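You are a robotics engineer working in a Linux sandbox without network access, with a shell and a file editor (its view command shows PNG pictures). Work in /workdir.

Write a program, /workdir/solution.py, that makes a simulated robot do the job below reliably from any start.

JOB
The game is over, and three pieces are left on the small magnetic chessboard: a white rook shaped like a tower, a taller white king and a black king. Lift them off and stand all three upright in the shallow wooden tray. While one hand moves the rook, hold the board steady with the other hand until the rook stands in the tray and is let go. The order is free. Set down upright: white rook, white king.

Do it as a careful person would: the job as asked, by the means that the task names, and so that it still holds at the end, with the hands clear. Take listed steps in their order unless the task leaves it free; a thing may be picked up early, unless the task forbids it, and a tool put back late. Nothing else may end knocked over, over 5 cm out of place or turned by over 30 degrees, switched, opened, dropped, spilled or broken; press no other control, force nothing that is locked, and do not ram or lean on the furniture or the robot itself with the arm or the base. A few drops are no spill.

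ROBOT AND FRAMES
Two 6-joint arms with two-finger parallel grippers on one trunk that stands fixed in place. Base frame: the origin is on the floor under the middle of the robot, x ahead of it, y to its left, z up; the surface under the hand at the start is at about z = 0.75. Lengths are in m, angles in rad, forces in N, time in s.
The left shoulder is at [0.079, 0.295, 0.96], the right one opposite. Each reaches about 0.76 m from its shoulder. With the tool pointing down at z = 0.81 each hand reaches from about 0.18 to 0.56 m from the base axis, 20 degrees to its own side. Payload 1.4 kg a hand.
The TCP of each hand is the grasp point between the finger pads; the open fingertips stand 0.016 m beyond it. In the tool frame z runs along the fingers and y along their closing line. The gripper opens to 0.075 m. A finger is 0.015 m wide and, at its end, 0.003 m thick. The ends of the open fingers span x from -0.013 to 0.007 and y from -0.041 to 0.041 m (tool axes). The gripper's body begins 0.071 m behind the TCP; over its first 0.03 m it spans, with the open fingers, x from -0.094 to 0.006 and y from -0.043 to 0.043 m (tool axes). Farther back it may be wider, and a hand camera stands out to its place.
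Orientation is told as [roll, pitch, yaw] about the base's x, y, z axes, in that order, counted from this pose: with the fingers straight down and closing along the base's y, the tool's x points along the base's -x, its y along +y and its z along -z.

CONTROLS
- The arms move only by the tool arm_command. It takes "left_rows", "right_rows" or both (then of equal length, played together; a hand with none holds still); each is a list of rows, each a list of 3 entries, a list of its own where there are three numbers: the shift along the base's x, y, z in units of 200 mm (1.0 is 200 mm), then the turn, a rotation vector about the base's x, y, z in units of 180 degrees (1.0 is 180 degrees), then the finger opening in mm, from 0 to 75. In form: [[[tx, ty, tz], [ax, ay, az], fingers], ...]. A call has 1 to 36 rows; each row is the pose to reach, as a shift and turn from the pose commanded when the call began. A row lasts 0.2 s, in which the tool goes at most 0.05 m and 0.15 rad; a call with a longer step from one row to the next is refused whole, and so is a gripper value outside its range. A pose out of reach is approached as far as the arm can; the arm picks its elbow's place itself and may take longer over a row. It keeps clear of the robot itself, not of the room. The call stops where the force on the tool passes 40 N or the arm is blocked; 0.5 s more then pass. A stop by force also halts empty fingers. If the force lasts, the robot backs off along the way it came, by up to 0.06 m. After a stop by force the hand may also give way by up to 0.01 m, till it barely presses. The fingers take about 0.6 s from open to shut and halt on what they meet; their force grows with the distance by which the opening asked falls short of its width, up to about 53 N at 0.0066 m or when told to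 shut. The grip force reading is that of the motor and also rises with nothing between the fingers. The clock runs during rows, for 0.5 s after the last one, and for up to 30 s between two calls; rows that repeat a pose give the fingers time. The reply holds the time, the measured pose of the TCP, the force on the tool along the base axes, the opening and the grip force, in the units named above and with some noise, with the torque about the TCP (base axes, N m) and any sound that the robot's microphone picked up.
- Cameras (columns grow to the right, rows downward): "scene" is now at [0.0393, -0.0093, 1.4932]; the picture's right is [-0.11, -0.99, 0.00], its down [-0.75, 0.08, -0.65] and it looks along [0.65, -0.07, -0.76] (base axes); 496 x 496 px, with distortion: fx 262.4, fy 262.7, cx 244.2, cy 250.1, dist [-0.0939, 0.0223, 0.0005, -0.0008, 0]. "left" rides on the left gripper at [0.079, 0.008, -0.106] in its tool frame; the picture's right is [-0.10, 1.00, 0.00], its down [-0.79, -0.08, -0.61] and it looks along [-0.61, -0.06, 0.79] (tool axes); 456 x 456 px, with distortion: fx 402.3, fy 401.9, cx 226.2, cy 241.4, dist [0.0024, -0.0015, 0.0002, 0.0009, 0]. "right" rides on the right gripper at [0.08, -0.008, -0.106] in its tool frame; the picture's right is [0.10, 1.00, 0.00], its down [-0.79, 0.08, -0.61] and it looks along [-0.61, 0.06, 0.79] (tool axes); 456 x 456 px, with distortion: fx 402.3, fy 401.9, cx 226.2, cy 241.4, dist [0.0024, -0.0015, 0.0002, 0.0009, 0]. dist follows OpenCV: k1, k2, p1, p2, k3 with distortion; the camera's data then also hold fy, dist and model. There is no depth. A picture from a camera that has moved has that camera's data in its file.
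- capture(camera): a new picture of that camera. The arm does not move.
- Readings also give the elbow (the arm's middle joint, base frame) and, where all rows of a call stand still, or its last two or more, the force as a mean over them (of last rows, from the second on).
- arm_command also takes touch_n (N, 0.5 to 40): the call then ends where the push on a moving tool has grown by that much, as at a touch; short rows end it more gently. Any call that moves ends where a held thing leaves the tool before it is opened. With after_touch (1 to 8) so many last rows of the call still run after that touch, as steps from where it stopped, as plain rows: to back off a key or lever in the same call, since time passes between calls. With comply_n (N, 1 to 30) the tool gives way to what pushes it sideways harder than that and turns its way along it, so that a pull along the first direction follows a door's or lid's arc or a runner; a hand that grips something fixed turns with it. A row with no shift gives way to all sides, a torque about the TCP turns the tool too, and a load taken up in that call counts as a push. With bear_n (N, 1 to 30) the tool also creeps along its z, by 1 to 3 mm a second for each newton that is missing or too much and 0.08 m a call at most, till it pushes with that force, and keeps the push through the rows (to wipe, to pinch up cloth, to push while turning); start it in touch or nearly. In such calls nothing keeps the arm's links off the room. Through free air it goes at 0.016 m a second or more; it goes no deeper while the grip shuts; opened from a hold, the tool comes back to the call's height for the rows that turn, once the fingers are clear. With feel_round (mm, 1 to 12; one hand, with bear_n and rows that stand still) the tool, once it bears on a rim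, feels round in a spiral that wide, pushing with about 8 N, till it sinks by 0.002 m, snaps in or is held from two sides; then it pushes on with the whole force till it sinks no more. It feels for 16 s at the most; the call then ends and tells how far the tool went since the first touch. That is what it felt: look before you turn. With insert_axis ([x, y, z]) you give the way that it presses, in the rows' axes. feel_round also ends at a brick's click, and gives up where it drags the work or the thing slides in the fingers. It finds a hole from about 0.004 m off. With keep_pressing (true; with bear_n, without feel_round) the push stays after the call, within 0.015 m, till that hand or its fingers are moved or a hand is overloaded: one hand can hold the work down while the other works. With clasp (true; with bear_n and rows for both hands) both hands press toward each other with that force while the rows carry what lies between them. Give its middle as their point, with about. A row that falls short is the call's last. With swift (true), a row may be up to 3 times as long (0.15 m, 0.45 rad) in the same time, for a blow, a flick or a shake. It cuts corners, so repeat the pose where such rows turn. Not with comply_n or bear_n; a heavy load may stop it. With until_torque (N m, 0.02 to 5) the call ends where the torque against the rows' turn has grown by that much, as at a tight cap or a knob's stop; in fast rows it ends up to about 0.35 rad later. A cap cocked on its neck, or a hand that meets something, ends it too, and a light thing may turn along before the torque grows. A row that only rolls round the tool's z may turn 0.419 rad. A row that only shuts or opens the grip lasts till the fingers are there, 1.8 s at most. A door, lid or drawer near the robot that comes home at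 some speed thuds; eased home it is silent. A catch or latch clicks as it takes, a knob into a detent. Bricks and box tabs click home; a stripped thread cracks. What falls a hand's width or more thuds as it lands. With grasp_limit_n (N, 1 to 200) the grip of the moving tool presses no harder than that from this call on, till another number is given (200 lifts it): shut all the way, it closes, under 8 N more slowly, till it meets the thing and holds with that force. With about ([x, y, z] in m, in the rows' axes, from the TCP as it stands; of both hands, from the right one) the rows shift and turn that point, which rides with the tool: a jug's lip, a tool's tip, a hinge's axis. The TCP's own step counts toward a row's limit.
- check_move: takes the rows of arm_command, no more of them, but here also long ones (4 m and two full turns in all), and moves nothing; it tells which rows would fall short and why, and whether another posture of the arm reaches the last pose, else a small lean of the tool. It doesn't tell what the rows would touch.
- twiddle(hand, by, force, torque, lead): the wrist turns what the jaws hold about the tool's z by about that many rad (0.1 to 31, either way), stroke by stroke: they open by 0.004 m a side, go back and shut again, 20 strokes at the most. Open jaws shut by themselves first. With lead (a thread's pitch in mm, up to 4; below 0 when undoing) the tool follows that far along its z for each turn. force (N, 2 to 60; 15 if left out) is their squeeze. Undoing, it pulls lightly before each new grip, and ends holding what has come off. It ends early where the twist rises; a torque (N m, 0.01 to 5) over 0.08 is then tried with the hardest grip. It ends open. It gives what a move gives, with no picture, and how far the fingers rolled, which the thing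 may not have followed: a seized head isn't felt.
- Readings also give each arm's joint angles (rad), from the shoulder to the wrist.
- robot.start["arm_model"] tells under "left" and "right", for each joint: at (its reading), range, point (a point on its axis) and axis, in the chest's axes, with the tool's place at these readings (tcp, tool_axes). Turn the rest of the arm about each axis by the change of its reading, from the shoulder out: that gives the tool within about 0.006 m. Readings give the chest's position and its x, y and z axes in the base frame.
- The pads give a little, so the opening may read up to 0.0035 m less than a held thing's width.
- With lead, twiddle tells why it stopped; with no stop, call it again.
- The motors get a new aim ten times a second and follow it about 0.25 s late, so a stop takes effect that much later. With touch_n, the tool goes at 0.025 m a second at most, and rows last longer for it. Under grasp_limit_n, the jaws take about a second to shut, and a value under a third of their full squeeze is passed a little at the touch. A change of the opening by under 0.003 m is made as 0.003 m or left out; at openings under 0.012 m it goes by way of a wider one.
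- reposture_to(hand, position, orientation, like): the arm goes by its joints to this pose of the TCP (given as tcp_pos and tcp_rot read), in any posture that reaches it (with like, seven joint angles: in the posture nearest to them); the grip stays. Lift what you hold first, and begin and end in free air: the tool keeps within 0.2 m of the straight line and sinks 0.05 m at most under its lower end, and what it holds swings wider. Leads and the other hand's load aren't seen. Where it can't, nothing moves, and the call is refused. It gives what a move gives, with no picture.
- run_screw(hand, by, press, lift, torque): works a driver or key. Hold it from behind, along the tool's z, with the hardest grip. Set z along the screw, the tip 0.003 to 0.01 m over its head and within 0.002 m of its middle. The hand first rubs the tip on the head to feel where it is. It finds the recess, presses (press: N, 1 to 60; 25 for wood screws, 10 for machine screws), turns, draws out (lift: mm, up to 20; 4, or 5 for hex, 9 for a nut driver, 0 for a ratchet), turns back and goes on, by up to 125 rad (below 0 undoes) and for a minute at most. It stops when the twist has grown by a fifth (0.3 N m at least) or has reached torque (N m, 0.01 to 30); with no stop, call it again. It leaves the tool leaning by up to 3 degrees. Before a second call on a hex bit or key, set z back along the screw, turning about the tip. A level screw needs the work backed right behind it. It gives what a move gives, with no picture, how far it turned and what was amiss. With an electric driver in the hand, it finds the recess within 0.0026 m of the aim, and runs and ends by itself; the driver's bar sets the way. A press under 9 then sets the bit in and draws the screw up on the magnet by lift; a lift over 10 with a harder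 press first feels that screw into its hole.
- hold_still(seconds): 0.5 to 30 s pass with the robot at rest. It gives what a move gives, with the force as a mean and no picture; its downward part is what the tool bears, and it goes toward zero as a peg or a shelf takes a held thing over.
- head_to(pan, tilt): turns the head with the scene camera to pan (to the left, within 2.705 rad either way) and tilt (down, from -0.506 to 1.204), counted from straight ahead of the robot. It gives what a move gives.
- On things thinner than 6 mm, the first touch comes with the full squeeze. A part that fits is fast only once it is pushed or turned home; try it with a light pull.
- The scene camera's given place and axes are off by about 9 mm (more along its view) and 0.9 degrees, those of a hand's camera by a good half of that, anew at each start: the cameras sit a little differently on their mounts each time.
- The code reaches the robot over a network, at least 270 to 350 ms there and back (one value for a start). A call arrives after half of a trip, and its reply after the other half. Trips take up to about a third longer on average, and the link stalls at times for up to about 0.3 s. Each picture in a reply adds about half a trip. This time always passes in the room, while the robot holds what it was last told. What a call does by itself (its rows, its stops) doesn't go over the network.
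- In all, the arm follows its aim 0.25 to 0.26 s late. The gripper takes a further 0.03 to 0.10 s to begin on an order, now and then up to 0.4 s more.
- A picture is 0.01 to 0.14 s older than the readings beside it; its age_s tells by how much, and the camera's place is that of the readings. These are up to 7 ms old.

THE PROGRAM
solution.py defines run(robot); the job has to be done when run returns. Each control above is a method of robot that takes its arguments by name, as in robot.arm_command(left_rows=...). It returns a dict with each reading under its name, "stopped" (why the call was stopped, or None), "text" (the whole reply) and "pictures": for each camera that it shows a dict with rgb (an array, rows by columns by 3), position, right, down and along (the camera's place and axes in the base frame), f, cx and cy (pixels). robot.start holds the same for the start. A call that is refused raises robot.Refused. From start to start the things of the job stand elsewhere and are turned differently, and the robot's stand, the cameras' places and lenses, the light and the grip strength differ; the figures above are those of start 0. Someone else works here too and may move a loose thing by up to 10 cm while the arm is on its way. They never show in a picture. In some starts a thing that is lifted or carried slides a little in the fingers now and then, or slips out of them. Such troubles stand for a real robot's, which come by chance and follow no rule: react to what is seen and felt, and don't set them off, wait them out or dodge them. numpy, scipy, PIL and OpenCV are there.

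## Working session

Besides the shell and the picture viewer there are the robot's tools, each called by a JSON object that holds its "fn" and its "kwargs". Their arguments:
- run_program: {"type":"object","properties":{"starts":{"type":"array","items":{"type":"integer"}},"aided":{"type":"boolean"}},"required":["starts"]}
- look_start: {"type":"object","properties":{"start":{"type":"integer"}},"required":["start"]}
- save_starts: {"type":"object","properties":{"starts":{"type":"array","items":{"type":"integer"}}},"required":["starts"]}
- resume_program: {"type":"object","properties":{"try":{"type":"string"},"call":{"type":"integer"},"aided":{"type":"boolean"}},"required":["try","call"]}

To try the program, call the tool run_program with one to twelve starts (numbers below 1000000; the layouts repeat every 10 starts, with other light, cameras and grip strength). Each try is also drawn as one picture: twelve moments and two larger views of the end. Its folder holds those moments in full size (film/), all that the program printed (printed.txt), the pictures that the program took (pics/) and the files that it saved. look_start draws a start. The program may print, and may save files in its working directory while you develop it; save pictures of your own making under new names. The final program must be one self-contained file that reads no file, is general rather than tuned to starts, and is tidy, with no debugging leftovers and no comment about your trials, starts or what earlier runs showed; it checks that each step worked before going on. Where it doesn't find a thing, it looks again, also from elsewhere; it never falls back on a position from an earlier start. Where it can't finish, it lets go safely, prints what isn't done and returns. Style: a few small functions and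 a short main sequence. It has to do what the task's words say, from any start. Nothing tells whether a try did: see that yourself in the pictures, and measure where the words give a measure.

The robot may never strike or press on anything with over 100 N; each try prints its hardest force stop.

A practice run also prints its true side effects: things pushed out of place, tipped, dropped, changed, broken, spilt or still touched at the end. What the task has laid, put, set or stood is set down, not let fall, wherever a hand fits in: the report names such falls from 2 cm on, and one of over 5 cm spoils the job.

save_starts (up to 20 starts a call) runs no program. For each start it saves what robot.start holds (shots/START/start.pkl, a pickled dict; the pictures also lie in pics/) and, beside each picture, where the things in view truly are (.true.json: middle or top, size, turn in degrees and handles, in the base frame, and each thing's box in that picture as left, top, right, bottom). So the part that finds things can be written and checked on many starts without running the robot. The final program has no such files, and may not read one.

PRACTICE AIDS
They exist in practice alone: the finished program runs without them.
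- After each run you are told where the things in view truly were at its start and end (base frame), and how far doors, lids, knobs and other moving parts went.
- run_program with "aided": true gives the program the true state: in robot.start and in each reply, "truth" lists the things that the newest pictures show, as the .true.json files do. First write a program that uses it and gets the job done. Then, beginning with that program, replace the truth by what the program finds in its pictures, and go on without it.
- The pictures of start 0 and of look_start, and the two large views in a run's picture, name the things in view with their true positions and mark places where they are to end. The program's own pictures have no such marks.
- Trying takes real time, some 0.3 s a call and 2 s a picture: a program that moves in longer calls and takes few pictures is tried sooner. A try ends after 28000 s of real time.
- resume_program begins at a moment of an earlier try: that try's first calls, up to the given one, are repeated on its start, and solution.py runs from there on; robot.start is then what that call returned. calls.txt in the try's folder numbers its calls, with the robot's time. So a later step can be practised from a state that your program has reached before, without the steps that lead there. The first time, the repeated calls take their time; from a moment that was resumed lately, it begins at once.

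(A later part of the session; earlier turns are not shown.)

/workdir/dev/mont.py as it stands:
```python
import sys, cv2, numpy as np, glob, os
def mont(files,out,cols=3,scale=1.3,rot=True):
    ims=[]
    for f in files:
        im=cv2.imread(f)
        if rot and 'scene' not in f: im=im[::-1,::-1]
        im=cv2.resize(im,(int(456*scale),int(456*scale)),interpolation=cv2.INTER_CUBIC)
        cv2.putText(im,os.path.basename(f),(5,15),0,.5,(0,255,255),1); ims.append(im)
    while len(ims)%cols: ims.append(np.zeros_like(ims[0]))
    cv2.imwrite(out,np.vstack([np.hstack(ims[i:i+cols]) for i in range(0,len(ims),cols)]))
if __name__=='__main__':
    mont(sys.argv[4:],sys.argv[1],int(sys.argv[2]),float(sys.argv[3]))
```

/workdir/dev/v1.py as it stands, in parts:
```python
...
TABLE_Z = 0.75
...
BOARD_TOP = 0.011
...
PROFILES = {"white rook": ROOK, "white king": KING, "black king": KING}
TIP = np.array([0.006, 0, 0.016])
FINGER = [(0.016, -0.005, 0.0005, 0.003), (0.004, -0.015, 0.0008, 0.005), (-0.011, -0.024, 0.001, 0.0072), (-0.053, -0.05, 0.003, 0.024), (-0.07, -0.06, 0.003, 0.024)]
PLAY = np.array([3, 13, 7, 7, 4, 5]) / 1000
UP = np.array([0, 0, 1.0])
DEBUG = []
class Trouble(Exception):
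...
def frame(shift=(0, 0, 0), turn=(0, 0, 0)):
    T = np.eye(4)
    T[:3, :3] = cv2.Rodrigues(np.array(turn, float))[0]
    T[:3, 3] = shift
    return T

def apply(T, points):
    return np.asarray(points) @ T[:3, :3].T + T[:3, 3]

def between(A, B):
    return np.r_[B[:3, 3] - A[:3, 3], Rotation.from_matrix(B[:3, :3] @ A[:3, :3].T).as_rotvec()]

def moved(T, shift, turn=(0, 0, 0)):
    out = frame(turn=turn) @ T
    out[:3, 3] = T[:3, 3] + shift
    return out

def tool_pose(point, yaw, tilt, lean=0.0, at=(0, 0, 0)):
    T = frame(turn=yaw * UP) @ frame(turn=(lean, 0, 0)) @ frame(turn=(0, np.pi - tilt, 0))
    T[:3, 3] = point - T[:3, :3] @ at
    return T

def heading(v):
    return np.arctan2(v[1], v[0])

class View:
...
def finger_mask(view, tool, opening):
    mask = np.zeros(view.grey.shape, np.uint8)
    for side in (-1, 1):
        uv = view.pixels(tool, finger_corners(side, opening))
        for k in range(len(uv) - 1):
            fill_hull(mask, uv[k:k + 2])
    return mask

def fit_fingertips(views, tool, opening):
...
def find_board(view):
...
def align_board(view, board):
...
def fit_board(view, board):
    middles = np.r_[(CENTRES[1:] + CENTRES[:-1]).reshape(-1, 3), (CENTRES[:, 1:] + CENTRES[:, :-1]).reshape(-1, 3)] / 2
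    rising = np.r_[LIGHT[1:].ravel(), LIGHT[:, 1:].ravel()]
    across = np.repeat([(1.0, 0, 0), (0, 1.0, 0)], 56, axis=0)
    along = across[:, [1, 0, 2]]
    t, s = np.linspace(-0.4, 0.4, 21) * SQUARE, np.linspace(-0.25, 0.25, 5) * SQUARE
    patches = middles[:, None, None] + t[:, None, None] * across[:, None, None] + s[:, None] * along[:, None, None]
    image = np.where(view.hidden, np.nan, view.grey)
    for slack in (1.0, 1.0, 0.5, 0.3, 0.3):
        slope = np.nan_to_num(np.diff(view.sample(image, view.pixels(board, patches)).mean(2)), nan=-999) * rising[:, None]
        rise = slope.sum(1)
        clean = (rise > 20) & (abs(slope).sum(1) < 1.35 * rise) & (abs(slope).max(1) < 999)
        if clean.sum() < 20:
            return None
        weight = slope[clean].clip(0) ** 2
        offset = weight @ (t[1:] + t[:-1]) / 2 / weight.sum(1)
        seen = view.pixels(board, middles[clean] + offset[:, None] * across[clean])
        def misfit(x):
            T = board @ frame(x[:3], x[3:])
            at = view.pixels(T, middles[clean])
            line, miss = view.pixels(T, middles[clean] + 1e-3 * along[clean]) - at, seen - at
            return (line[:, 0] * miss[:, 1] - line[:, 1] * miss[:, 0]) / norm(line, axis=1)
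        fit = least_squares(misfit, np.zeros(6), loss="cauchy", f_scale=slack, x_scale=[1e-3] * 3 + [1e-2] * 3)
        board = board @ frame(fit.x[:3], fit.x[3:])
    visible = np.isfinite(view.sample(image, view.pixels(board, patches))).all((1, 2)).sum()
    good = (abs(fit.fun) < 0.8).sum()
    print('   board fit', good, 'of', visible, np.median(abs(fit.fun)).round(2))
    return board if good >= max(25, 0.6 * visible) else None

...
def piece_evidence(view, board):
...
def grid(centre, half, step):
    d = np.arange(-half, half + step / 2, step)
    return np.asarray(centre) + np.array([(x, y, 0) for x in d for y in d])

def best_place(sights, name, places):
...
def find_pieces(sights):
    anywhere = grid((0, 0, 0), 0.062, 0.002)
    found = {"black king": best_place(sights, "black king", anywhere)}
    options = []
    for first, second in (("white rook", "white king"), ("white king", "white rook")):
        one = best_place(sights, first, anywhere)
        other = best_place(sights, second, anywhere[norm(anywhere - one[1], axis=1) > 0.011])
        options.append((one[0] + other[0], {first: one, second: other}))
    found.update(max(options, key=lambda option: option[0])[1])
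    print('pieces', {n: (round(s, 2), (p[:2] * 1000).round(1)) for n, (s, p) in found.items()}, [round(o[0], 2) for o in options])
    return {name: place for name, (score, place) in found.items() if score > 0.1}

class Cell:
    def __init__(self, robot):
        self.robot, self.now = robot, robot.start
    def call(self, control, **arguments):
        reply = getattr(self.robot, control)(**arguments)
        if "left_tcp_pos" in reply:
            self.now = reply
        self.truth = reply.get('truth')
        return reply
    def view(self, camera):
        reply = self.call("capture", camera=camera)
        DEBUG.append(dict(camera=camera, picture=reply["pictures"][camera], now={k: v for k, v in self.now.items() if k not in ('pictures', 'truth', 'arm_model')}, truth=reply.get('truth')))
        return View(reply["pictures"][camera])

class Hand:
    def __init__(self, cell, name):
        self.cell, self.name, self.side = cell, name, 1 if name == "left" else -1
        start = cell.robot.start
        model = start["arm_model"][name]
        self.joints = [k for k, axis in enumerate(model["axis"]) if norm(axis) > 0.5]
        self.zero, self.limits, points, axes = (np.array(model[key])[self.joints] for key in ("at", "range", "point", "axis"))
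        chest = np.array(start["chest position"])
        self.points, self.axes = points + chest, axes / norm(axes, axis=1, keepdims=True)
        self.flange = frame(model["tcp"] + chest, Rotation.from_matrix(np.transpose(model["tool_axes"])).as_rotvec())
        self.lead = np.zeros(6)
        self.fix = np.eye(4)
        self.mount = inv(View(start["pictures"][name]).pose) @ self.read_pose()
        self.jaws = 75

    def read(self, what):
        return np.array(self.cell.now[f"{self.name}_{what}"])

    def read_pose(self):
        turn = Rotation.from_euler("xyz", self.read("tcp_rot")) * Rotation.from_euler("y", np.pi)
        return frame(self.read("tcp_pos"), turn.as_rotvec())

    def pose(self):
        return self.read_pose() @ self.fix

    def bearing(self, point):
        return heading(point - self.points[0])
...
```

```bash
cd /workdir; python3 - <<'E'
s=open('dev/v1.py').read()
head=s[:s.index('class Cell:')]
head=head.replace("PLAY = np.array([3, 13, 7, 7, 4, 5]) / 1000\n","PLAY = np.array([3, 12, 7, 7, 4, 5]) / 1000\nSTIFFNESS = np.array([80, 80, 80, 40, 10, 10])\n")
head=head.replace("    print('   board fit', good, 'of', visible, np.median(abs(fit.fun)).round(2))\n","    print(f'[fit {good}/{visible}]', end='')\n")
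tail='''
class Cell:
    def __init__(self, robot):
        self.robot, self.now = robot, robot.start
        self.board = self.tray = None
        self.pieces, self.placed = {}, {}
        self.true = {}
    def call(self, control, **arguments):
        reply = getattr(self.robot, control)(**arguments)
        if "left_tcp_pos" in reply:
            self.now = reply
        if "left_tcp_pos" not in reply:
            for t in reply.get('truth') or []:
                if t['name'] in PROFILES or t['name'] in ('folding chessboard', 'wooden piece tray'):
                    new = np.r_[np.array(t['centre']) * 1000, t['yaw'], t['tilt']]
                    old = self.true.get(t['name'])
                    if old is None or abs(new - old)[[0, 1, 2, 4]].max() > 1.5:
                        print('   TRUTH', t['name'], new.round())
                        self.true[t['name']] = new
        return reply
    def view(self, camera):
        reply = self.call("capture", camera=camera)
        DEBUG.append(dict(camera=camera, picture=reply["pictures"][camera], now={k: v for k, v in self.now.items() if k not in ('pictures', 'truth', 'arm_model')}, truth=reply.get('truth')))
        return View(reply["pictures"][camera])

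class Hand:
    def __init__(self, cell, name):
        self.cell, self.name, self.side = cell, name, 1 if name == "left" else -1
        start = cell.robot.start
        model = start["arm_model"][name]
        self.joints = [k for k, axis in enumerate(model["axis"]) if norm(axis) > 0.5]
        self.zero, self.limits, points, axes = (np.array(model[key])[self.joints] for key in ("at", "range", "point", "axis"))
        chest = np.array(start["chest position"])
        self.points, self.axes = points + chest, axes / norm(axes, axis=1, keepdims=True)
        self.flange = frame(model["tcp"] + chest, Rotation.from_matrix(np.transpose(model["tool_axes"])).as_rotvec())
        self.lead = np.zeros(6)
        self.fix = np.eye(4)
        self.mount = inv(View(start["pictures"][name]).pose) @ self.read_pose()
        self.jaws = 75

    def read(self, what):
        return np.array(self.cell.now[f"{self.name}_{what}"])

    def angles(self):
        return self.read("joint angles")[self.joints]

    def read_pose(self):
        turn = Rotation.from_euler("xyz", self.read("tcp_rot")) * Rotation.from_euler("y", np.pi)
        return frame(self.read("tcp_pos"), turn.as_rotvec())

    def pose(self):
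        return self.read_pose() @ self.fix

    def bearing(self, point):
        return heading(point - self.points[0])

    def forward(self, q):
        T, hinges = np.eye(4), []
        for point, axis, turn in zip(self.points, self.axes, q - self.zero):
            hinges.append((apply(T, point), T[:3, :3] @ axis))
            step = frame(turn=axis * turn)
            step[:3, 3] = point - step[:3, :3] @ point
            T = T @ step
        T = T @ self.flange
        points, axes = np.swapaxes(hinges, 0, 1)
        return T, np.hstack([np.cross(axes, T[:3, 3] - points), axes]).T

    def inverse(self, goal, q, elbow):
        low, high = self.limits.T + [[0.04], [-0.04]]
        low[2] = elbow
        for _ in range(25):
            T, jacobian = self.forward(q)
            miss = between(T, goal)
            if norm(miss) < 2e-5:
                return q
            step = np.linalg.solve(jacobian.T @ jacobian + 1e-6 * np.eye(6), jacobian.T @ miss)
            q = np.clip(q + step / max(1, abs(step).max() / 0.4), low, high)
        return None

    def reaches(self, pose, elbow=0.55):
        guess = np.array([-self.side * self.bearing(pose[:3, 3]), 1.0, 1.2, 0.6, 1.57, 0])
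        return self.inverse(pose @ inv(self.fix), guess, elbow) is not None

    def follow(self, aims):
        origin = self.forward(self.angles() + self.lead)[0]
        steps = [between(origin, self.forward(aim)[0]) for aim in aims]
        rows = [[list(step[:3] / 0.2), list(step[3:] / np.pi), self.jaws] for step in steps]
        return self.cell.call("arm_command", **{f"{self.name}_rows": rows + rows[-1:]})

    def move(self, goal, pace=0.025):
        q0 = self.angles()
        start = self.forward(q0)[0]
        way = between(self.read_pose(), goal @ inv(self.fix))
        count = min(int(max(norm(way[:3]) / pace, norm(way[3:]) / 0.08)) + 2, 33)
        q, lead, aims = q0, self.lead.clip(-PLAY, PLAY), []
        for part in np.linspace(0, 1, count + 1)[1:]:
            part = (part + part * part * (3 - 2 * part)) / 2
            ahead = self.inverse(moved(start, part * way[:3], part * way[3:]), q, 0.3)
            if ahead is None:
                raise Trouble(f"the {self.name} hand cannot reach there")
            lead = np.where(abs(ahead - q) * count > 1e-3, np.sign(ahead - q) * PLAY, lead)
            aims += [ahead + lead] if aims else [q + lead, ahead + lead]
            q = ahead
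        before = self.lead
        reply = self.follow(aims)
        ran = (self.angles() - q0) * np.sign(lead) > 0.003
        self.lead = np.where(ran, lead, np.clip(aims[-1] - self.angles(), -PLAY, PLAY))
        MOVES.append(dict(hand=self.name, q0=q0, q=q, got=self.angles(), lead0=before, lead=lead))
        miss = between(self.pose(), goal)
        print(f"  t={reply['time_s']} {self.name} move", (way[:3] * 1000).round(1), 'miss', (miss[:3] * 1000).round(1), np.degrees(miss[3:]).round(1), 'F', reply[self.name + '_contact_force'], 'op', reply[self.name + '_opening'], reply['stopped'] or '', *[l for l in reply['text'].split('\\n') if not l.startswith(('left_', 'right_', 'chest', 'head', 'time', 'left joints', 'right joints'))])
        if reply["stopped"]:
            self.lead = np.zeros(6)
            raise Trouble(reply["stopped"])

    def press(self, force):
        q = self.angles()
        torque = -force * self.forward(q)[1][2]
        lead = torque / STIFFNESS + PLAY * np.tanh(torque / STIFFNESS / 0.003)
        before = self.pose()
        reply = self.follow([q + self.lead + part * (lead - self.lead) for part in np.linspace(0.2, 1, 5)])
        self.lead = q + lead - self.angles()
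        print('  press moved', (between(before, self.pose()) * 1000).round(1), reply[self.name + '_contact_force'], reply['stopped'])

    def grip(self, opening, **options):
        self.jaws = opening
        before = self.pose()
        reply = self.cell.call("arm_command", **{f"{self.name}_rows": [[[0, 0, 0], [0, 0, 0], opening]] * 3}, **options)
        print(f"  t={reply['time_s']} {self.name} grip", opening, reply[self.name + '_opening'], reply[self.name + '_finger_force'], reply['stopped'], (between(before, self.pose())[:3] * 1000).round(1))

    def look(self, tag=''):
        view = self.cell.view(self.name)
        mask = finger_mask(view, self.mount, float(self.read("opening")))
        view.hidden = cv2.dilate(mask, np.ones((7, 7))) > 0
        DEBUG[-1].update(mount=self.mount, pose=self.pose(), tag=tag, cell_board=self.cell.board)
        return view

    def camera(self):
        return self.pose() @ inv(self.mount)

    def sight(self, tag=''):
        view = self.look(tag)
        guess = inv(self.camera()) @ self.cell.board
        seen = fit_board(view, guess)
        if seen is None:
            seen = fit_board(view, align_board(view, guess))
        if seen is None:
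            print('   no sight')
            return None
        before, old = self.pose(), self.cell.board
        level = moved(before, 0, Rotation.align_vectors([UP], [(self.camera() @ seen)[:3, 2]])[0].as_rotvec())
        level[2, 3] += TABLE_Z + BOARD_TOP - (level @ inv(self.mount) @ seen)[2, 3]
        self.fix = inv(self.read_pose()) @ level
        self.cell.board = self.camera() @ seen
        change = between(before, self.pose())
        print('   sight', self.name, 'dz', round(change[2] * 1000, 1), np.degrees(change[3:5]).round(1), 'board', (between(old, self.cell.board)[:2] * 1000).round(1), np.degrees(between(old, self.cell.board)[5]).round(1))
        DEBUG[-1].update(board=seen, pose=self.pose(), cell_board=self.cell.board)
        return view, seen, piece_evidence(view, seen)

    def off(self, goal):
        miss = between(self.pose(), goal)
        return norm(miss * [1, 1, 1, 0.04, 0.04, 0.04])

    def approach(self, pose, tolerance, pace=0.025, tag=''):
        for _ in range(4):
            self.move(self.cell.board @ pose, pace)
            sight = self.sight(tag)
            if self.off(self.cell.board @ pose) < tolerance:
                break
        return sight

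    def park(self):
        goal = tool_pose(np.array([0.30, 0.30 * self.side, 0.97]), 0, 0)
        if self.off(goal) > 0.03:
            self.move(goal, 0.03)

    def viewpoint(self, point):
        yaw = self.bearing(point)
        for distance in np.arange(0.21, 0.5, 0.03):
            for dip in np.radians([42, 36, 30]):
                eye = point + distance * np.array([-np.cos(dip) * np.cos(yaw), -np.cos(dip) * np.sin(yaw), np.sin(dip)])
                pose = tool_pose(eye, yaw, np.radians(69) - dip, at=inv(self.mount)[:3, 3])
                if self.reaches(pose, 0.6):
                    return pose
        raise Trouble("no view")

MOVES = []
GRIP_HEIGHT = 0.008
LIFT = 0.028
def grasp_pose(foot, yaw, tilt):
    tip = foot + GRIP_HEIGHT * UP + (0.009 * np.sin(tilt) - 0.006) * np.array([np.cos(yaw), np.sin(yaw), 0])
    return tool_pose(tip, yaw, tilt, at=TIP)

def plan_grasp(hand, foot):
    yaw = hand.bearing(foot)
    for tilt in np.radians(np.arange(30, 60, 1)):
        if hand.reaches(moved(grasp_pose(foot, yaw, tilt), LIFT * UP)):
            return yaw, tilt
    return None

def true_tray(cell):
    t = cell.true['wooden piece tray']
    return frame(np.r_[t[:2] / 1000, 0.754], np.radians(t[3]) * UP)

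def transfer(cell, hand, name, spot):
    place = cell.pieces[name]
    yaw, tilt = plan_grasp(hand, apply(cell.board, place))
    print('PICK', name, hand.name, np.degrees([yaw, tilt]).round())
    yaw -= heading(cell.board[:, 0])
    hand.jaws = 21
    sight = hand.approach(moved(grasp_pose(place, yaw, tilt), LIFT * UP), 0.003, tag='hover ' + name)
    if sight:
        score, seen = best_place([sight], name, grid(place, 0.004, 0.001))
        print('   piece', round(score, 2), ((seen - place) * 1000).round(1))
    hand.approach(grasp_pose(place, yaw, tilt), 0.002, 0.006, 'grasp ' + name)
    hand.grip(0, grasp_limit_n=15)
    hand.sight('gripped ' + name)
    held = inv(hand.pose()) @ cell.board @ frame(place)
    hand.move(moved(hand.pose(), LIFT * UP), 0.005)
    hand.sight('lifted ' + name)
    print('   believed', ((hand.pose() @ held)[:3, 3] * 1000).round(1))
    goal = apply(true_tray(cell), spot)
    put = frame(goal, (hand.bearing(goal) - yaw) * UP) @ inv(held)
    hand.move(moved(put, 0.035 * UP), 0.012)
    hand.look('over tray ' + name)
    goal = apply(true_tray(cell), spot)
    put = frame(goal, (hand.bearing(goal) - yaw) * UP) @ inv(held)
    hand.move(moved(put, 0.015 * UP), 0.006)
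    hand.look('near tray ' + name)
    print('   believed', ((hand.pose() @ held)[:3, 3] * 1000).round(1))
    hand.move(moved(put, -0.005 * UP), 0.003)
    hand.look('down ' + name)
    hand.grip(18)
    hand.look('released ' + name)
    hand.move(moved(hand.pose(), 0.04 * UP), 0.006)
    hand.look('clear ' + name)

def run(robot):
    try:
        main(robot)
    except Trouble as trouble:
        print('TROUBLE', trouble)
        for c in ('left', 'right', 'scene'):
            CELL[0].view(c)
    finally:
        pickle.dump(DEBUG, open('debug.pkl', 'wb'))
        pickle.dump(MOVES, open('moves.pkl', 'wb'))
        pickle.dump({k: v for k, v in robot.start.items()}, open('start.pkl', 'wb'))
CELL = []
def main(robot):
    cell = Cell(robot)
    CELL.append(cell)
    left, right = hands = Hand(cell, "left"), Hand(cell, "right")
    for hand in hands:
        hand.park()
    cell.call("head_to", pan=0, tilt=0.98)
    cell.board = find_board(cell.view("scene"))
    sights = []
    for hand in hands:
        views = [View(robot.start["pictures"][hand.name]), hand.look()]
        hand.move(hand.viewpoint(cell.board[:3, 3]))
        views.append(hand.look())
        hand.mount = fit_fingertips(views, hand.mount, float(hand.read("opening")))
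        sights.append(hand.sight('survey'))
        if hand is left: hand.park()
    cell.pieces = find_pieces([s for s in sights if s])
    right.move(moved(right.pose(), [-0.05, -0.08, 0.01]))
    spot = np.array((-0.04, 0.054, 0))
    for tilt in np.radians(np.arange(35, 56, 2)):
        hold = tool_pose(spot, left.bearing(apply(cell.board, spot)) + 0.2, tilt, -0.25, TIP)
        if left.reaches(moved(cell.board @ hold, 0.03 * UP)): break
    print('HOLD tilt', np.degrees(tilt))
    left.jaws = 0
    left.approach(moved(hold, 0.03 * UP), 0.004, tag='hover hold')
    left.move(cell.board @ hold, 0.005)
    left.press(7)
    left.sight('held')
    print('   tip on board', (apply(inv(cell.board) @ left.pose(), TIP) * 1000).round(1))
    tray = true_tray(cell)
    axis = tray[:3, 0] @ (tray[:3, 3] - right.points[0]) > 0
    spots = [np.array([k * (1 if axis else -1) * 0.029, 0, 0]) for k in (1, 0, -1)]
    transfer(cell, right, "white rook", spots[0])
    print('left force', cell.now['left_contact_force'], cell.now['left_moment'])
    left.sight('held end')
    print('   tip on board', (apply(inv(cell.board) @ left.pose(), TIP) * 1000).round(1))
    left.move(moved(left.pose(), 0.035 * UP), 0.008)
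    left.park()
    for name, spot in zip(("black king", "white king"), spots[1:]):
        plans = [(plan_grasp(h, apply(cell.board, cell.pieces[name])), h) for h in hands]
        hand = min([p for p in plans if p[0]], key=lambda p: p[0][1] + (0.15 if p[1] is left else 0))[1]
        for other in hands:
            if other is not hand: other.park()
        transfer(cell, hand, name, spot)
    for hand in hands:
        hand.park()
    cell.view("scene")
    print('DONE')
'''
head=head.replace("if score > 0.1}","if score > -1}")
open('dev/v2.py','w').write(head+tail)
E
cp dev/v2.py solution.py; python3 -c "import solution"
```

```text
(no output)
```

{"fn": "run_program", "kwargs": {"starts": [1,3], "aided": true}}

```text
start 1: the program crashed; ended at 42 s after 21 calls; force stops 0; side effects: chessboard is still touched; picture: runs/007_start1/film.png
truly, at the start (base frame, m): white rook middle [0.646, 0.096, 0.77], turned -98.0 degrees; folding chessboard middle [0.666, 0.15, 0.755], turned -90.0 degrees; piece tray top [0.478, -0.063, 0.754], turned -158.0 degrees; black king middle [0.692, 0.096, 0.773], turned -90.0 degrees; white king middle [0.692, 0.127, 0.773], turned -90.0 degrees; wooden piece tray middle [0.478, -0.063, 0.757], turned -158.0 degrees; clock lever middle [0.608, -0.27, 0.8], turned to 3.5 degrees (shut -4.0, open 4.0); chess clock middle [0.595, -0.27, 0.773], turned -90.0 degrees; white jack plug middle [0.665, -0.214, 0.754], turned 9.0 degrees; white serial lead middle [0.687, -0.128, 0.755]
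truly, at the end (base frame, m): white rook middle [0.647, 0.096, 0.77], turned -98.0 degrees; folding chessboard middle [0.667, 0.15, 0.755], turned -90.0 degrees; piece tray top [0.478, -0.063, 0.754], turned -158.0 degrees; black king middle [0.693, 0.095, 0.773], turned -90.0 degrees; white king middle [0.693, 0.126, 0.773], turned -90.0 degrees; far chessboard half middle [0.736, 0.149, 0.758], turned to -0.0 degrees (shut 180.0, open 0.0); wooden piece tray middle [0.478, -0.063, 0.757], turned -158.0 degrees; thin wire offcut middle [0.79, 0.064, 0.75]; 9 volt lead middle [0.864, 0.086, 0.764]; round power plug middle [0.829, 0.046, 0.814], turned -90.0 degrees; beige serial plug middle [0.811, 0.008, 0.761], turned -90.0 degrees; white serial lead middle [0.687, -0.128, 0.755]; yellow gender changer middle [0.787, -0.02, 0.766], turned -47.0 degrees; grey serial plug middle [0.756, -0.048, 0.766], turned -47.0 degrees; carton lid middle [0.749, 0.474, 0.833], turned to -0.0 degrees (shut 0.0, open 150.0); white carton middle [0.749, 0.48, 0.791], turned -90.0 degrees
truly, parts that move: clock lever turns from -4 (shut) to 4 (open) degrees: 3.5 at the start, 3.5 to 3.5 on the way, 3.5 at the end; far chessboard half turns from 180 (shut) to 0 (open) degrees: -0 at the start, -0 to -0 on the way, -0 at the end; clock reset key slides from 0 (shut) to 2 (open) mm: -0 at the start, -0 to -0 on the way, -0 at the end; clock plus one minute key slides from 0 (shut) to 2 (open) mm: -0 at the start, -0 to -0 on the way, -0 at the end; clock start and pause key slides from 0 (shut) to 2 (open) mm: -0 at the start, -0 to -0 on the way, -0 at the end; carton lid turns from 0 (shut) to 150 (open) degrees: -0 at the start, -0 to -0 on the way, -0 at the end
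-186.2   28.7] miss [1.9 2.  0.8] [ 0.3 -0.6  0.1] F [-1.1, 1.2, -2.3] op 0.0752 
   TRUTH white rook [646.  96. 770. -98.   0.]
   TRUTH folding chessboard [666. 150. 755. -90.   0.]
   TRUTH black king [692.  96. 773. -90.   0.]
   TRUTH white king [692. 127. 773. -90.   0.]
   TRUTH wooden piece tray [ 478.  -63.  757. -158.    0.]
scene board 0.9 [0.692 0.134 0.761] 0.0
  t=13.2 left move [ 345.7 -162.4 -130.9] miss [ 2.3  1.  -0.9] [ 0.1 -0.1  0.4] F [-11.8, 3.4, 0.8] op 0.0752 
tips 0.994 [ 0.1  0.6 -0.1 -0.6]
[fit 73/109]   sight left dz -3.6 [1.2 1.5] board [-7.5 -3.1] 0.4
  t=18.6 left move [-342.6  162.8  132.9] miss [-0.3 -0.5  1.1] [0.  0.1 0.2] F [4.0, -0.7, 1.1] op 0.0752 
  t=24.3 right move [251.5 350.9 -76.9] miss [-0.7 -2.   2.8] [-0.3 -0.4 -0.3] F [-0.9, -1.2, 0.5] op 0.0752 
tips 0.995 [-0.   0.5  0.  -0.5]
[fit 66/112][fit 94/112]   sight right dz -0.4 [-1. -1.] board [14.5 20.9] 0.8
pieces {'black king': (np.float64(0.02), array([-64. ,  13.6])), 'white rook': (np.float64(0.34), array([12.8, -9.6])), 'white king': (np.float64(0.12), array([-36.4, -42.8]))} [np.float64(0.45), np.float64(0.43)]
  t=28.7 right move [-50. -80.  10.] miss [-1.  -1.8  0.4] [ 0.2  0.2 -0. ] F [4.7, 2.8, -0.5] op 0.0752 
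HOLD tilt 35.0
  t=33.4 left move [ 351.4  -90.9 -161.4] miss [-3.1 -0.8 -2.1] [-0.   0.4 -0.2] F [-6.7, 0.8, -0.2] op 0.0 
[fit 82/91]   sight left dz -0.4 [ 0.1 -0.1] board [ 1.7 -5.7] -1.1
  t=35.6 left move [-0.2 -5.6 -1.7] miss [2.6 1.1 2.7] [-0.1 -0.5 -0. ] F [-8.0, 2.6, 0.7] op 0.0 
[fit 79/91]   sight left dz 0.3 [ 0.1 -0. ] board [-0.2 -0.2] -0.1
  t=38.9 left move [  2.4   1.  -27.6] miss [-1.5  0.1 -2.2] [0.1 0.4 0.3] F [0.4, -0.1, 1.8] op 0.0 
  press moved [ 0.   0.  -3.5  0.2 -1.   0. ] [0.5, -0.2, 9.1] None
[fit 63/71]   sight left dz 2.0 [-0.3 -0.3] board [0.6 2.5] 0.2
   tip on board [-38.8  51.4   0.8]
Traceback (most recent call last):
  File "solution.py", line 494, in run
    main(robot)
    ~~~~^^^^^^^
  File "solution.py", line 536, in main
    transfer(cell, right, "white rook", spots[0])
    ~~~~~~~~^^^^^^^^^^^^^^^^^^^^^^^^^^^^^^^^^^^^^
  File "solution.py", line 461, in transfer
    yaw, tilt = plan_grasp(hand, apply(cell.board, place))
    ^^^^^^^^^
TypeError: cannot unpack non-iterable NoneType object

start 3: the program crashed; ended at 81 s after 47 calls; force stops 0; side effects: chessboard is still touched; picture: runs/007_start3/film.png
truly, at the start (base frame, m): white rook middle [0.646, -0.004, 0.77], turned -98.0 degrees; folding chessboard middle [0.666, 0.05, 0.755], turned -90.0 degrees; piece tray top [0.513, 0.01, 0.754], turned -131.0 degrees; black king middle [0.692, -0.004, 0.773], turned -90.0 degrees; white king middle [0.692, 0.027, 0.773], turned -90.0 degrees; wooden piece tray middle [0.513, 0.01, 0.757], turned -131.0 degrees; clock start and pause key middle [0.565, -0.352, 0.767], slid to -0.0 (shut 0.0, open 0.002); clock plus one minute key middle [0.565, -0.376, 0.767], slid to -0.0 (shut 0.0, open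 0.002); far chessboard half middle [0.735, 0.05, 0.758], turned to -0.0 degrees (shut 180.0, open 0.0); clock lever middle [0.608, -0.37, 0.8], turned to 3.5 degrees (shut -4.0, open 4.0); chess clock middle [0.595, -0.37, 0.773], turned -90.0 degrees
truly, at the end (base frame, m): white rook middle [0.53, 0.036, 0.763], turned -86.0 degrees; folding chessboard middle [0.669, 0.048, 0.755], turned -90.0 degrees; piece tray top [0.513, 0.01, 0.754], turned -130.0 degrees; black king middle [0.695, -0.007, 0.773], turned -90.0 degrees; white king middle [0.695, 0.024, 0.773], turned -90.0 degrees; wooden piece tray middle [0.513, 0.01, 0.757], turned -130.0 degrees; far chessboard half middle [0.738, 0.047, 0.758], turned to -0.0 degrees (shut 180.0, open 0.0); thin wire offcut middle [0.79, -0.036, 0.75]; 9 volt lead middle [0.864, -0.014, 0.764]; round power plug middle [0.829, -0.054, 0.814], turned -90.0 degrees; beige serial plug middle [0.811, -0.092, 0.761], turned -90.0 degrees; yellow gender changer middle [0.787, -0.12, 0.766], turned -47.0 degrees; grey serial plug middle [0.756, -0.148, 0.766], turned -47.0 degrees; carton lid middle [0.749, 0.374, 0.833], turned to -0.0 degrees (shut 0.0, open 150.0); white carton middle [0.749, 0.38, 0.791], turned -90.0 degrees; controller board stack middle [0.886, -0.073, 0.787], turned -90.0 degrees
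truly, parts that move: clock start and pause key slides from 0 (shut) to 2 (open) mm: -0 at the start, -0 to -0 on the way, -0 at the end; clock plus one minute key slides from 0 (shut) to 2 (open) mm: -0 at the start, -0 to -0 on the way, -0 at the end; far chessboard half turns from 180 (shut) to 0 (open) degrees: -0 at the start, -0 to -0 on the way, -0 at the end; clock lever turns from -4 (shut) to 4 (open) degrees: 3.5 at the start, 3.5 to 3.5 on the way, 3.5 at the end; carton lid turns from 0 (shut) to 150 (open) degrees: -0 at the start, -0 to -0 on the way, -0 at the end
 board [-0.9  1.5] 0.2
   piece 0.95 [0.8 0.4 0. ]
  t=55.3 right move [  0.4   2.1 -26.9] miss [-1.   0.  -0.1] [-0.1  0.3  0.1] F [7.5, 4.3, -0.3] op 0.0208 
[fit 49/62]   sight right dz 0.5 [0. 0.] board [0.  0.3] -0.0
  t=58.1 right grip 0 0.0109 21.4 None [-1.9  0.9 -6.2]
[fit 44/51]   sight right dz -0.0 [ 0. -0.] board [-0.  -1.7] -0.0
  t=61.4 right move [ 0.  0. 28.] miss [-0.7  0.1 -1.8] [ 0.2 -0.3 -0. ] F [-0.2, 0.2, -1.9] op 0.0109 
   TRUTH white rook [648.  -4. 799. -98.   0.]
[fit 81/104]   sight right dz -0.5 [ 0. -0.] board [ 0.7 -0.1] 0.0
   believed [652.1  -4.8 790.3]
  t=65.7 right move [-119.9   35.2   -1.3] miss [-1.7  1.  -2.8] [-0.3  0.2  0. ] F [7.9, 5.1, -3.2] op 0.0109 
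   TRUTH white rook [529.  33. 801. -86.   0.]
  t=68.5 right move [ -1.7   1.  -22.8] miss [-0.4 -0.1 -5. ] [-0.3  0.4  0.1] F [1.6, -0.1, 2.7] op 0.0109 
   TRUTH white rook [529.  33. 785. -86.   1.]
   believed [532.5  32.1 774. ]
  t=72.5 right move [ -0.4  -0.1 -25. ] miss [-1.6 -2.8 -3.3] [-0.3  0.8 -0. ] F [-3.3, -2.7, 3.5] op 0.0109 
   TRUTH white rook [530.  36. 763. -86.   1.]
  t=75.4 right grip 18 0.0178 0.0 None [ 0.8 -1.   0.7]
  t=78.8 right move [ 0.  0. 40.] miss [3.7 1.6 8.3] [ 1.  -1.  -0.3] F [-0.5, -0.3, -2.4] op 0.0178 
left force [-3.3, 1.6, 7.2] [-0.02, -0.03, 0.01]
[fit 58/69]   sight left dz -0.3 [0. 0.] board [-3.7 -5.5] 1.4
   tip on board [-39.2  53.4   0.8]
Traceback (most recent call last):
  File "solution.py", line 494, in run
    main(robot)
    ~~~~^^^^^^^
  File "solution.py", line 540, in main
    left.move(moved(left.pose(), 0.035 * UP), 0.008)
    ~~~~~~~~~^^^^^^^^^^^^^^^^^^^^^^^^^^^^^^^^^^^^^^^
  File "solution.py", line 360, in move
    reply = self.follow(aims)
  File "solution.py", line 343, in follow
    return self.cell.call("arm_command", **{f"{self.name}_rows": rows + rows[-1:]})
           ~~~~~~~~~~~~~~^^^^^^^^^^^^^^^^^^^^^^^^^^^^^^^^^^^^^^^^^^^^^^^^^^^^^^^^^^
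  File "solution.py", line 264, in call
    reply = getattr(self.robot, control)(**arguments)
Refused: row 1 steps farther than a row can; nothing moved
```

```bash
cd /workdir; cut -c1-200 runs/007_start3/printed.txt | head -42 | tail -34;  python3 dev/mont.py pics/m.png 5 0.8 $(ls runs/007_start1/pics/*.png | sed -n '7p;10p;11p;13p') $(ls runs/007_start3/pics/*.png | tail -11)
```

```text
  t=13.5 left move [ 354.5 -225.6 -137.5] miss [-2.2 -0.1  0.1] [ 0.1  0.1 -0.1] F [-9.4, 4.8, -0.2] op 0.075 
tips 0.991 [-0.1 -0.6  0.   0.6]
[fit 75/107]   sight left dz -4.2 [2.9 0.8] board [-7.7 12.2] 1.9
  t=19.1 left move [-352.8  224.7  140. ] miss [ 5.2 -0.8  0.5] [-0.1 -0.7  0.3] F [3.1, -0.9, 1.1] op 0.075 
  t=24.8 right move [280.4 316.8 -91.9] miss [1.8 0.4 0.5] [-0.  -0.8 -0.2] F [-7.3, -4.4, -0.5] op 0.075 
tips 0.981 [ 0. -0. -0.  0.]
[fit 100/112]   sight right dz 2.3 [ 1.  -1.8] board [  3.9 -25.4] -1.6
pieces {'black king': (np.float64(-0.08), array([-8.8, 41.6])), 'white rook': (np.float64(0.31), array([-54. , -53.6])), 'white king': (np.float64(0.21), array([-10.4,  52.4]))} [np.float64(0.52), np.
  t=29.2 right move [-50. -80.  10.] miss [1.4 0.2 3. ] [ 0.4 -0.2  0. ] F [5.0, 3.9, -1.0] op 0.075 
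HOLD tilt 35.0
  t=34.2 left move [ 361.4 -190.9 -161.7] miss [-1.5 -0.3  1. ] [ 0.4 -0.1  0. ] F [-15.0, 3.9, 0.2] op 0.0 
[fit 76/92]   sight left dz -0.1 [-0.  -0.8] board [-2.4 -6.9] 1.0
  t=36.5 left move [-4.8 -7.9  1.1] miss [ 5.1 -0.8  6.2] [-0.3 -1.5  0.2] F [-3.5, 2.3, -1.7] op 0.0 
[fit 74/89]   sight left dz -0.8 [-0.1  0. ] board [0.5 0.2] 0.0
  t=38.7 left move [ 5.5 -0.7  7. ] miss [-1.8  1.  -0.4] [ 0.   0.4 -0.3] F [2.8, -1.1, -1.5] op 0.0 
[fit 85/97]   sight left dz -0.7 [ 0.1 -0. ] board [-0.2 -0.1] -0.0
  t=42.0 left move [ -1.9   0.9 -29.7] miss [-2.4  0.1 -4.3] [-0.   0.7 -0.1] F [0.9, 0.2, 0.8] op 0.0 
  press moved [ 0.1 -0.8 -7.2  4.9 -6.5 -6.1] [-7.7, 2.0, 7.6] None
   TRUTH white rook [648.  -5. 770. -99.   0.]
   TRUTH folding chessboard [669.  49. 755. -90.   0.]
   TRUTH black king [695.  -6. 773. -90.   0.]
   TRUTH white king [695.  25. 773. -90.   0.]
[fit 51/76]   sight left dz 3.8 [-0.3 -0.3] board [ 18.  -15.3] -0.1
   tip on board [-54.9  68.7   0.9]
PICK white rook right [24. 45.]
  t=47.6 right move [131.9  36.5 -74.7] miss [ -3.3  -3.4 -10.3] [-0.7  0.8 -0.5] F [4.2, 2.3, 2.0] op 0.0208 
[fit 44/110][fit 66/104]   sight right dz -2.4 [-0.1  0.5] board [-8.8 18.5] -1.8
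  t=50.0 right move [-13.8  16.9  -7.9] miss [3.9 3.  9.9] [ 0.6 -1.1  0.3] F [8.5, 4.3, -2.0] op 0.0208 
[fit 68/96]   sight right dz 2.0 [ 0.2 -0.4] board [-2.9  1.4] 0.2
  t=52.3 right move [1.2 4.3 7.9] miss [1.  0.8 1.2] [ 0.2 -0.3  0.1] F [2.3, 0.6, -2.1] op 0.0208 
[fit 78/106]   sight right dz 0.1 [-0.1  0. ] board [-0.9  1.5] 0.2
   piece 0.95 [0.8 0.4 0. ]
  t=55.3 right move [  0.4   2.1 -26.9] miss [-1.   0.  -0.1] [-0.1  0.3  0.1] F [7.5, 4.3, -0.3] op 0.0208 
[fit 49/62]   sight right dz 0.5 [0. 0.] board [0.  0.3] -0.0
```

View /workdir/pics/m.png

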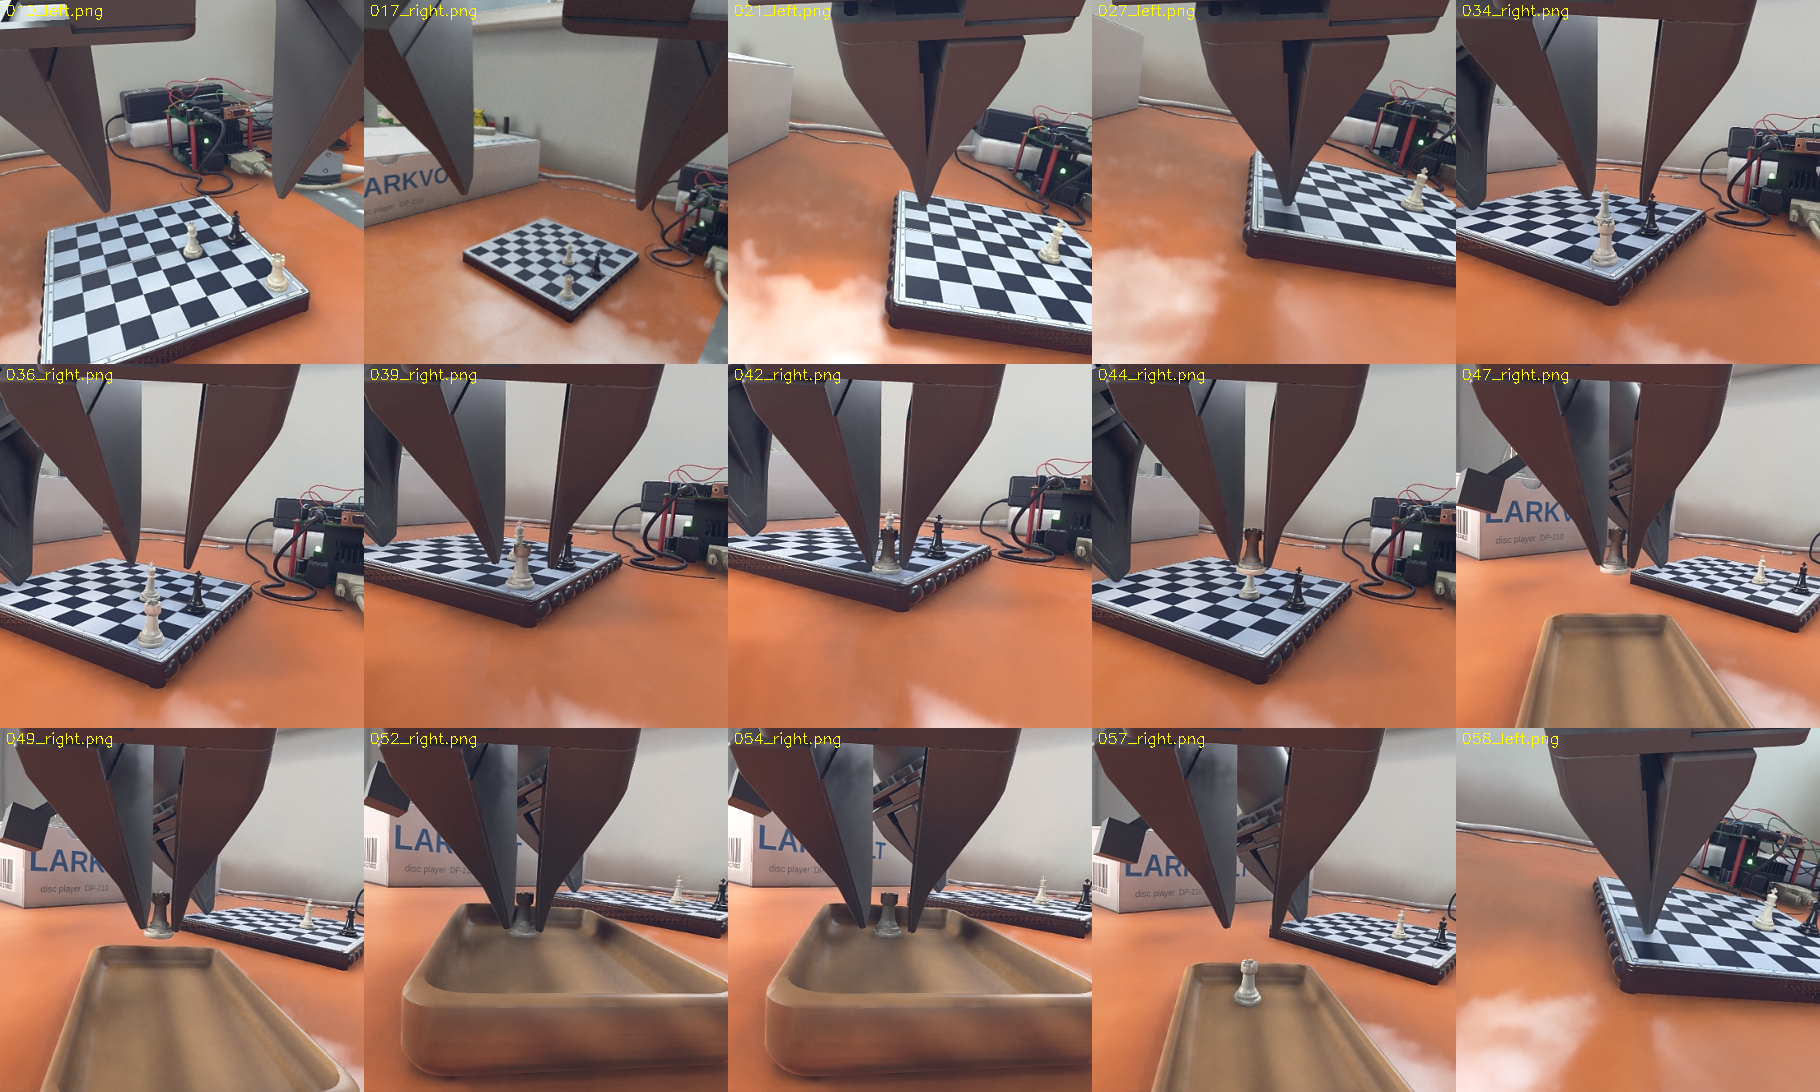

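```bash
cd /workdir; cat > dev/t10.py <<'E'
import pickle, numpy as np, sys
np.set_printoptions(linewidth=200,suppress=True)
for run in sys.argv[1:]:
    for m in pickle.load(open(run+'/moves.pkl','rb')):
        f=lambda v:' '.join(f'{x*1000:5.0f}' for x in v)
        print(m['hand'][0],'want',f(m['q']-m['q0']),'| dlead',f(m['lead']-m['lead0']),'| over',f(m['got']-m['q']))
E
python3 dev/t10.py runs/007_start3 runs/007_start1
cat > solution.py <<'E'
import numpy as np
def run(robot):
    def show(tag,r):
        print(tag, r['time_s'], r['right_tcp_pos'], r['right_joint angles'], r['right_opening'], r['right_contact_force'])
    z=lambda op,n=3:[[[0,0,0],[0,0,0],op]]*n
    show('start',robot.start)
    show('still',robot.arm_command(right_rows=z(21)))
    show('still',robot.arm_command(right_rows=z(21,10)))
    show('hold',robot.hold_still(seconds=3))
    show('open',robot.arm_command(right_rows=z(30)))
    show('close',robot.arm_command(right_rows=z(18)))
    show('close',robot.arm_command(right_rows=z(14),grasp_limit_n=15))
    show('close',robot.arm_command(right_rows=z(0),grasp_limit_n=15))
E
grep -n . runs/007_start3/calls.txt | sed -n '28,36p'
```

```text
l want  -378  -332   292    44    -8  -376 | dlead    -3   -12     7     7    -4    -5 | over    -4    -3    -0     5     1    -3
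r want  -534  -219   398  -180    -8  -531 | dlead    -3   -12     7    -7    -4    -5 | over     3    -0    -3    -0     8     2
l want   366  1147 -1156  -674     6    13 | dlead     6    24   -14     0     0     0 | over    -2    15   -29    11    -1     1
l want  -386 -1177  1183   647   -40    -9 | dlead    -6   -24    14    11     7     0 | over    -1    -8    15     6     1    -5
r want   546   945  -950  -671     2    10 | dlead     6    24   -14    14     0     0 | over    -2     1    -7    15    -7     0
r want   -93  -390   643  -252   -58   -73 | dlead    -6   -24    14     0     0     0 | over     3     5     5    -3     5     0
l want   275  1141 -1003  -803  -113   294 | dlead     6    24   -14     0    -7    10 | over    -3    11   -18     7    -5     3
l want    19    -8     6    12    25    26 | dlead     0   -24    14     7     8     0 | over     0     5     3    18    -3    -2
l want    -0    -8    -0   -19     4     1 | dlead     0     0     0   -14     0     0 | over     2     4    -5    -9     5     3
l want    -2    38    42   -72    -7    -3 | dlead    -4    24     0     0    -8   -10 | over     0    -4    -4    -1     2    -2
r want   -29   702  -956   165    52    64 | dlead     0    24   -14    14     8    10 | over     1    -0   -31    13   -10    -3
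r want    45   -33    92   -49    64    56 | dlead     6   -24    14   -14     0     0 | over    -2     5    21    -5     3     4
r want     4    -5   -14     6    -3    -3 | dlead     0     0   -14    14    -8   -10 | over    -0     1    -3     9     3     1
r want     2    30    51   -89    -2    -2 | dlead     0    24    14   -14     0     0 | over    -0    -2    10   -12     0     2
r want    -0   -38   -35    73    -0    -0 | dlead     0   -24   -14    14     0     0 | over     0    11   -35    27    -2    -2
r want   141  -430   852  -429   -50   -51 | dlead     0     0    14   -14    -2    -2 | over    -4    -6     1     1    -2    -1
r want     4    46    13   -54     5     1 | dlead     0    24     0     0     8    10 | over     1   -11     6    -3    -3     1
r want     0    57    -0   -49    -0    -1 | dlead     0     0   -14     0     0    -9 | over     3    -1    -3    -9     7    -1
r want    -0   -85   -20   105    -0    -0 | dlead     0   -24     0    14     0     0 | over     1    12    -1    12     0    -5
l want  -405    -3   190  -184     6  -405 | dlead    -3    12     7    -7     4    -5 | over     0     1    -3    -1     4     2
r want  -558  -256   189    71     6  -554 | dlead    -3   -12    -7     7     4    -5 | over    -2     1     3     6     6    -1
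l want   271  1115 -1166  -523     4    10 | dlead     6     1   -14    14    -8     0 | over     1   -12    21    -6    -4    -3
l want  -280 -1126  1155   514   -15    -9 | dlead    -6   -24    14     0     4    -3 | over    -1    -0     4    -4    -0    -5
r want   624   894  -915  -662     4    14 | dlead     6    24     0     0    -8     0 | over    -1    10    -7    -3   -11    -0
r want   -81  -396   641  -243   -51   -63 | dlead    -6   -24    14   -14     0    -0 | over     4     8   -13     5     5    -0
l want   110   982  -703  -928   -97   294 | dlead     6    24   -14   -14     0    10 | over    -2     6   -18     8    -1    -1
l want     7    14   -23    18   -12    -9 | dlead     0     0     0    14    -8   -10 | over     3    -0     8     1     3     2
l want    -3    51    21   -80    -5    -3 | dlead    -6     0    14   -14     0     0 | over    -2    -1    -4    -2    -4    -4
28:28 52.3 s arm_command
29:29 52.6 s capture
30:30 55.3 s arm_command
31:31 55.7 s capture
32:32 58.1 s arm_command
33:33 58.5 s capture
34:34 61.4 s arm_command
35:35 61.7 s capture
36:36 65.7 s arm_command
```

{"fn": "resume_program", "kwargs": {"try": "007_start3", "call": 30}}

```text
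start 3: the program ran to its end; ended at 71 s after 7 calls; force stops 0; side effects: chessboard is still touched; white rook h is still touched; picture: runs/008_start3/film.png
truly, at the start (base frame, m): white rook middle [0.646, -0.004, 0.77], turned -98.0 degrees; folding chessboard middle [0.666, 0.05, 0.755], turned -90.0 degrees; piece tray top [0.513, 0.01, 0.754], turned -131.0 degrees; black king middle [0.692, -0.004, 0.773], turned -90.0 degrees; white king middle [0.692, 0.027, 0.773], turned -90.0 degrees; wooden piece tray middle [0.513, 0.01, 0.757], turned -131.0 degrees; clock start and pause key middle [0.565, -0.352, 0.767], slid to -0.0 (shut 0.0, open 0.002); clock plus one minute key middle [0.565, -0.376, 0.767], slid to -0.0 (shut 0.0, open 0.002); far chessboard half middle [0.735, 0.05, 0.758], turned to -0.0 degrees (shut 180.0, open 0.0); clock lever middle [0.608, -0.37, 0.8], turned to 3.5 degrees (shut -4.0, open 4.0); chess clock middle [0.595, -0.37, 0.773], turned -90.0 degrees
truly, at the end (base frame, m): white rook middle [0.65, -0.003, 0.77], turned -98.0 degrees; folding chessboard middle [0.67, 0.047, 0.755], turned -90.0 degrees; piece tray top [0.513, 0.01, 0.754], turned -131.0 degrees; black king middle [0.696, -0.007, 0.773], turned -90.0 degrees; white king middle [0.696, 0.024, 0.773], turned -90.0 degrees; far chessboard half middle [0.739, 0.047, 0.758], turned to -0.0 degrees (shut 180.0, open 0.0); wooden piece tray middle [0.513, 0.01, 0.757], turned -131.0 degrees; thin wire offcut middle [0.79, -0.036, 0.75]; beige serial plug middle [0.811, -0.092, 0.761], turned -90.0 degrees; round power plug middle [0.829, -0.054, 0.814], turned -90.0 degrees; beige serial lead middle [0.758, -0.184, 0.754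]; 9 volt lead middle [0.864, -0.014, 0.764]; relay board middle [0.823, -0.158, 0.758], turned -110.0 degrees; green wire middle [0.854, -0.118, 0.807]; controller board stack middle [0.886, -0.073, 0.787], turned -90.0 degrees; grey usb plug middle [0.888, -0.132, 0.755], turned 93.0 degrees
truly, parts that move: clock start and pause key slides from 0 (shut) to 2 (open) mm: -0 at the start, -0 to -0 on the way, -0 at the end; clock plus one minute key slides from 0 (shut) to 2 (open) mm: -0 at the start, -0 to -0 on the way, -0 at the end; far chessboard half turns from 180 (shut) to 0 (open) degrees: -0 at the start, -0 to -0 on the way, -0 at the end; clock lever turns from -4 (shut) to 4 (open) degrees: 3.5 at the start, 3.5 to 3.5 on the way, 3.5 at the end; carton lid turns from 0 (shut) to 150 (open) degrees: -0 at the start, -0 to -0 on the way, -0 at the end
start 55.3 [0.6464, -0.0058, 0.7828] [0.475, 1.302, 0.0, 0.681, 0.403, 1.625, 0.056] 0.0208 [7.5, 3.5, 0.6]
still 56.8 [0.6461, -0.0057, 0.7823] [0.475, 1.302, 0.0, 0.681, 0.403, 1.627, 0.056] 0.0208 [0.9, 0.6, 0.3]
still 59.7 [0.6459, -0.0056, 0.7819] [0.476, 1.302, 0.0, 0.681, 0.403, 1.627, 0.056] 0.0208 [1.4, -0.1, 1.9]
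hold 63.5 [0.6457, -0.0055, 0.7816] [0.476, 1.302, 0.0, 0.681, 0.403, 1.625, 0.056] 0.0208 [1.2, -0.2, 1.2]
open 65.2 [0.6457, -0.0051, 0.7815] [0.476, 1.306, 0.0, 0.677, 0.405, 1.623, 0.056] 0.0298 [-4.5, -3.4, 1.1]
close 66.8 [0.6458, -0.0052, 0.7816] [0.476, 1.307, 0.0, 0.67, 0.412, 1.625, 0.052] 0.0178 [-6.2, -4.6, 0.6]
close 68.3 [0.6454, -0.0053, 0.7789] [0.476, 1.306, 0.0, 0.686, 0.396, 1.625, 0.052] 0.0149 [-4.7, -1.9, -0.3]
close 70.9 [0.646, -0.0048, 0.7803] [0.476, 1.307, 0.0, 0.679, 0.4, 1.621, 0.051] 0.0061 [-6.4, -3.5, 0.3]
```

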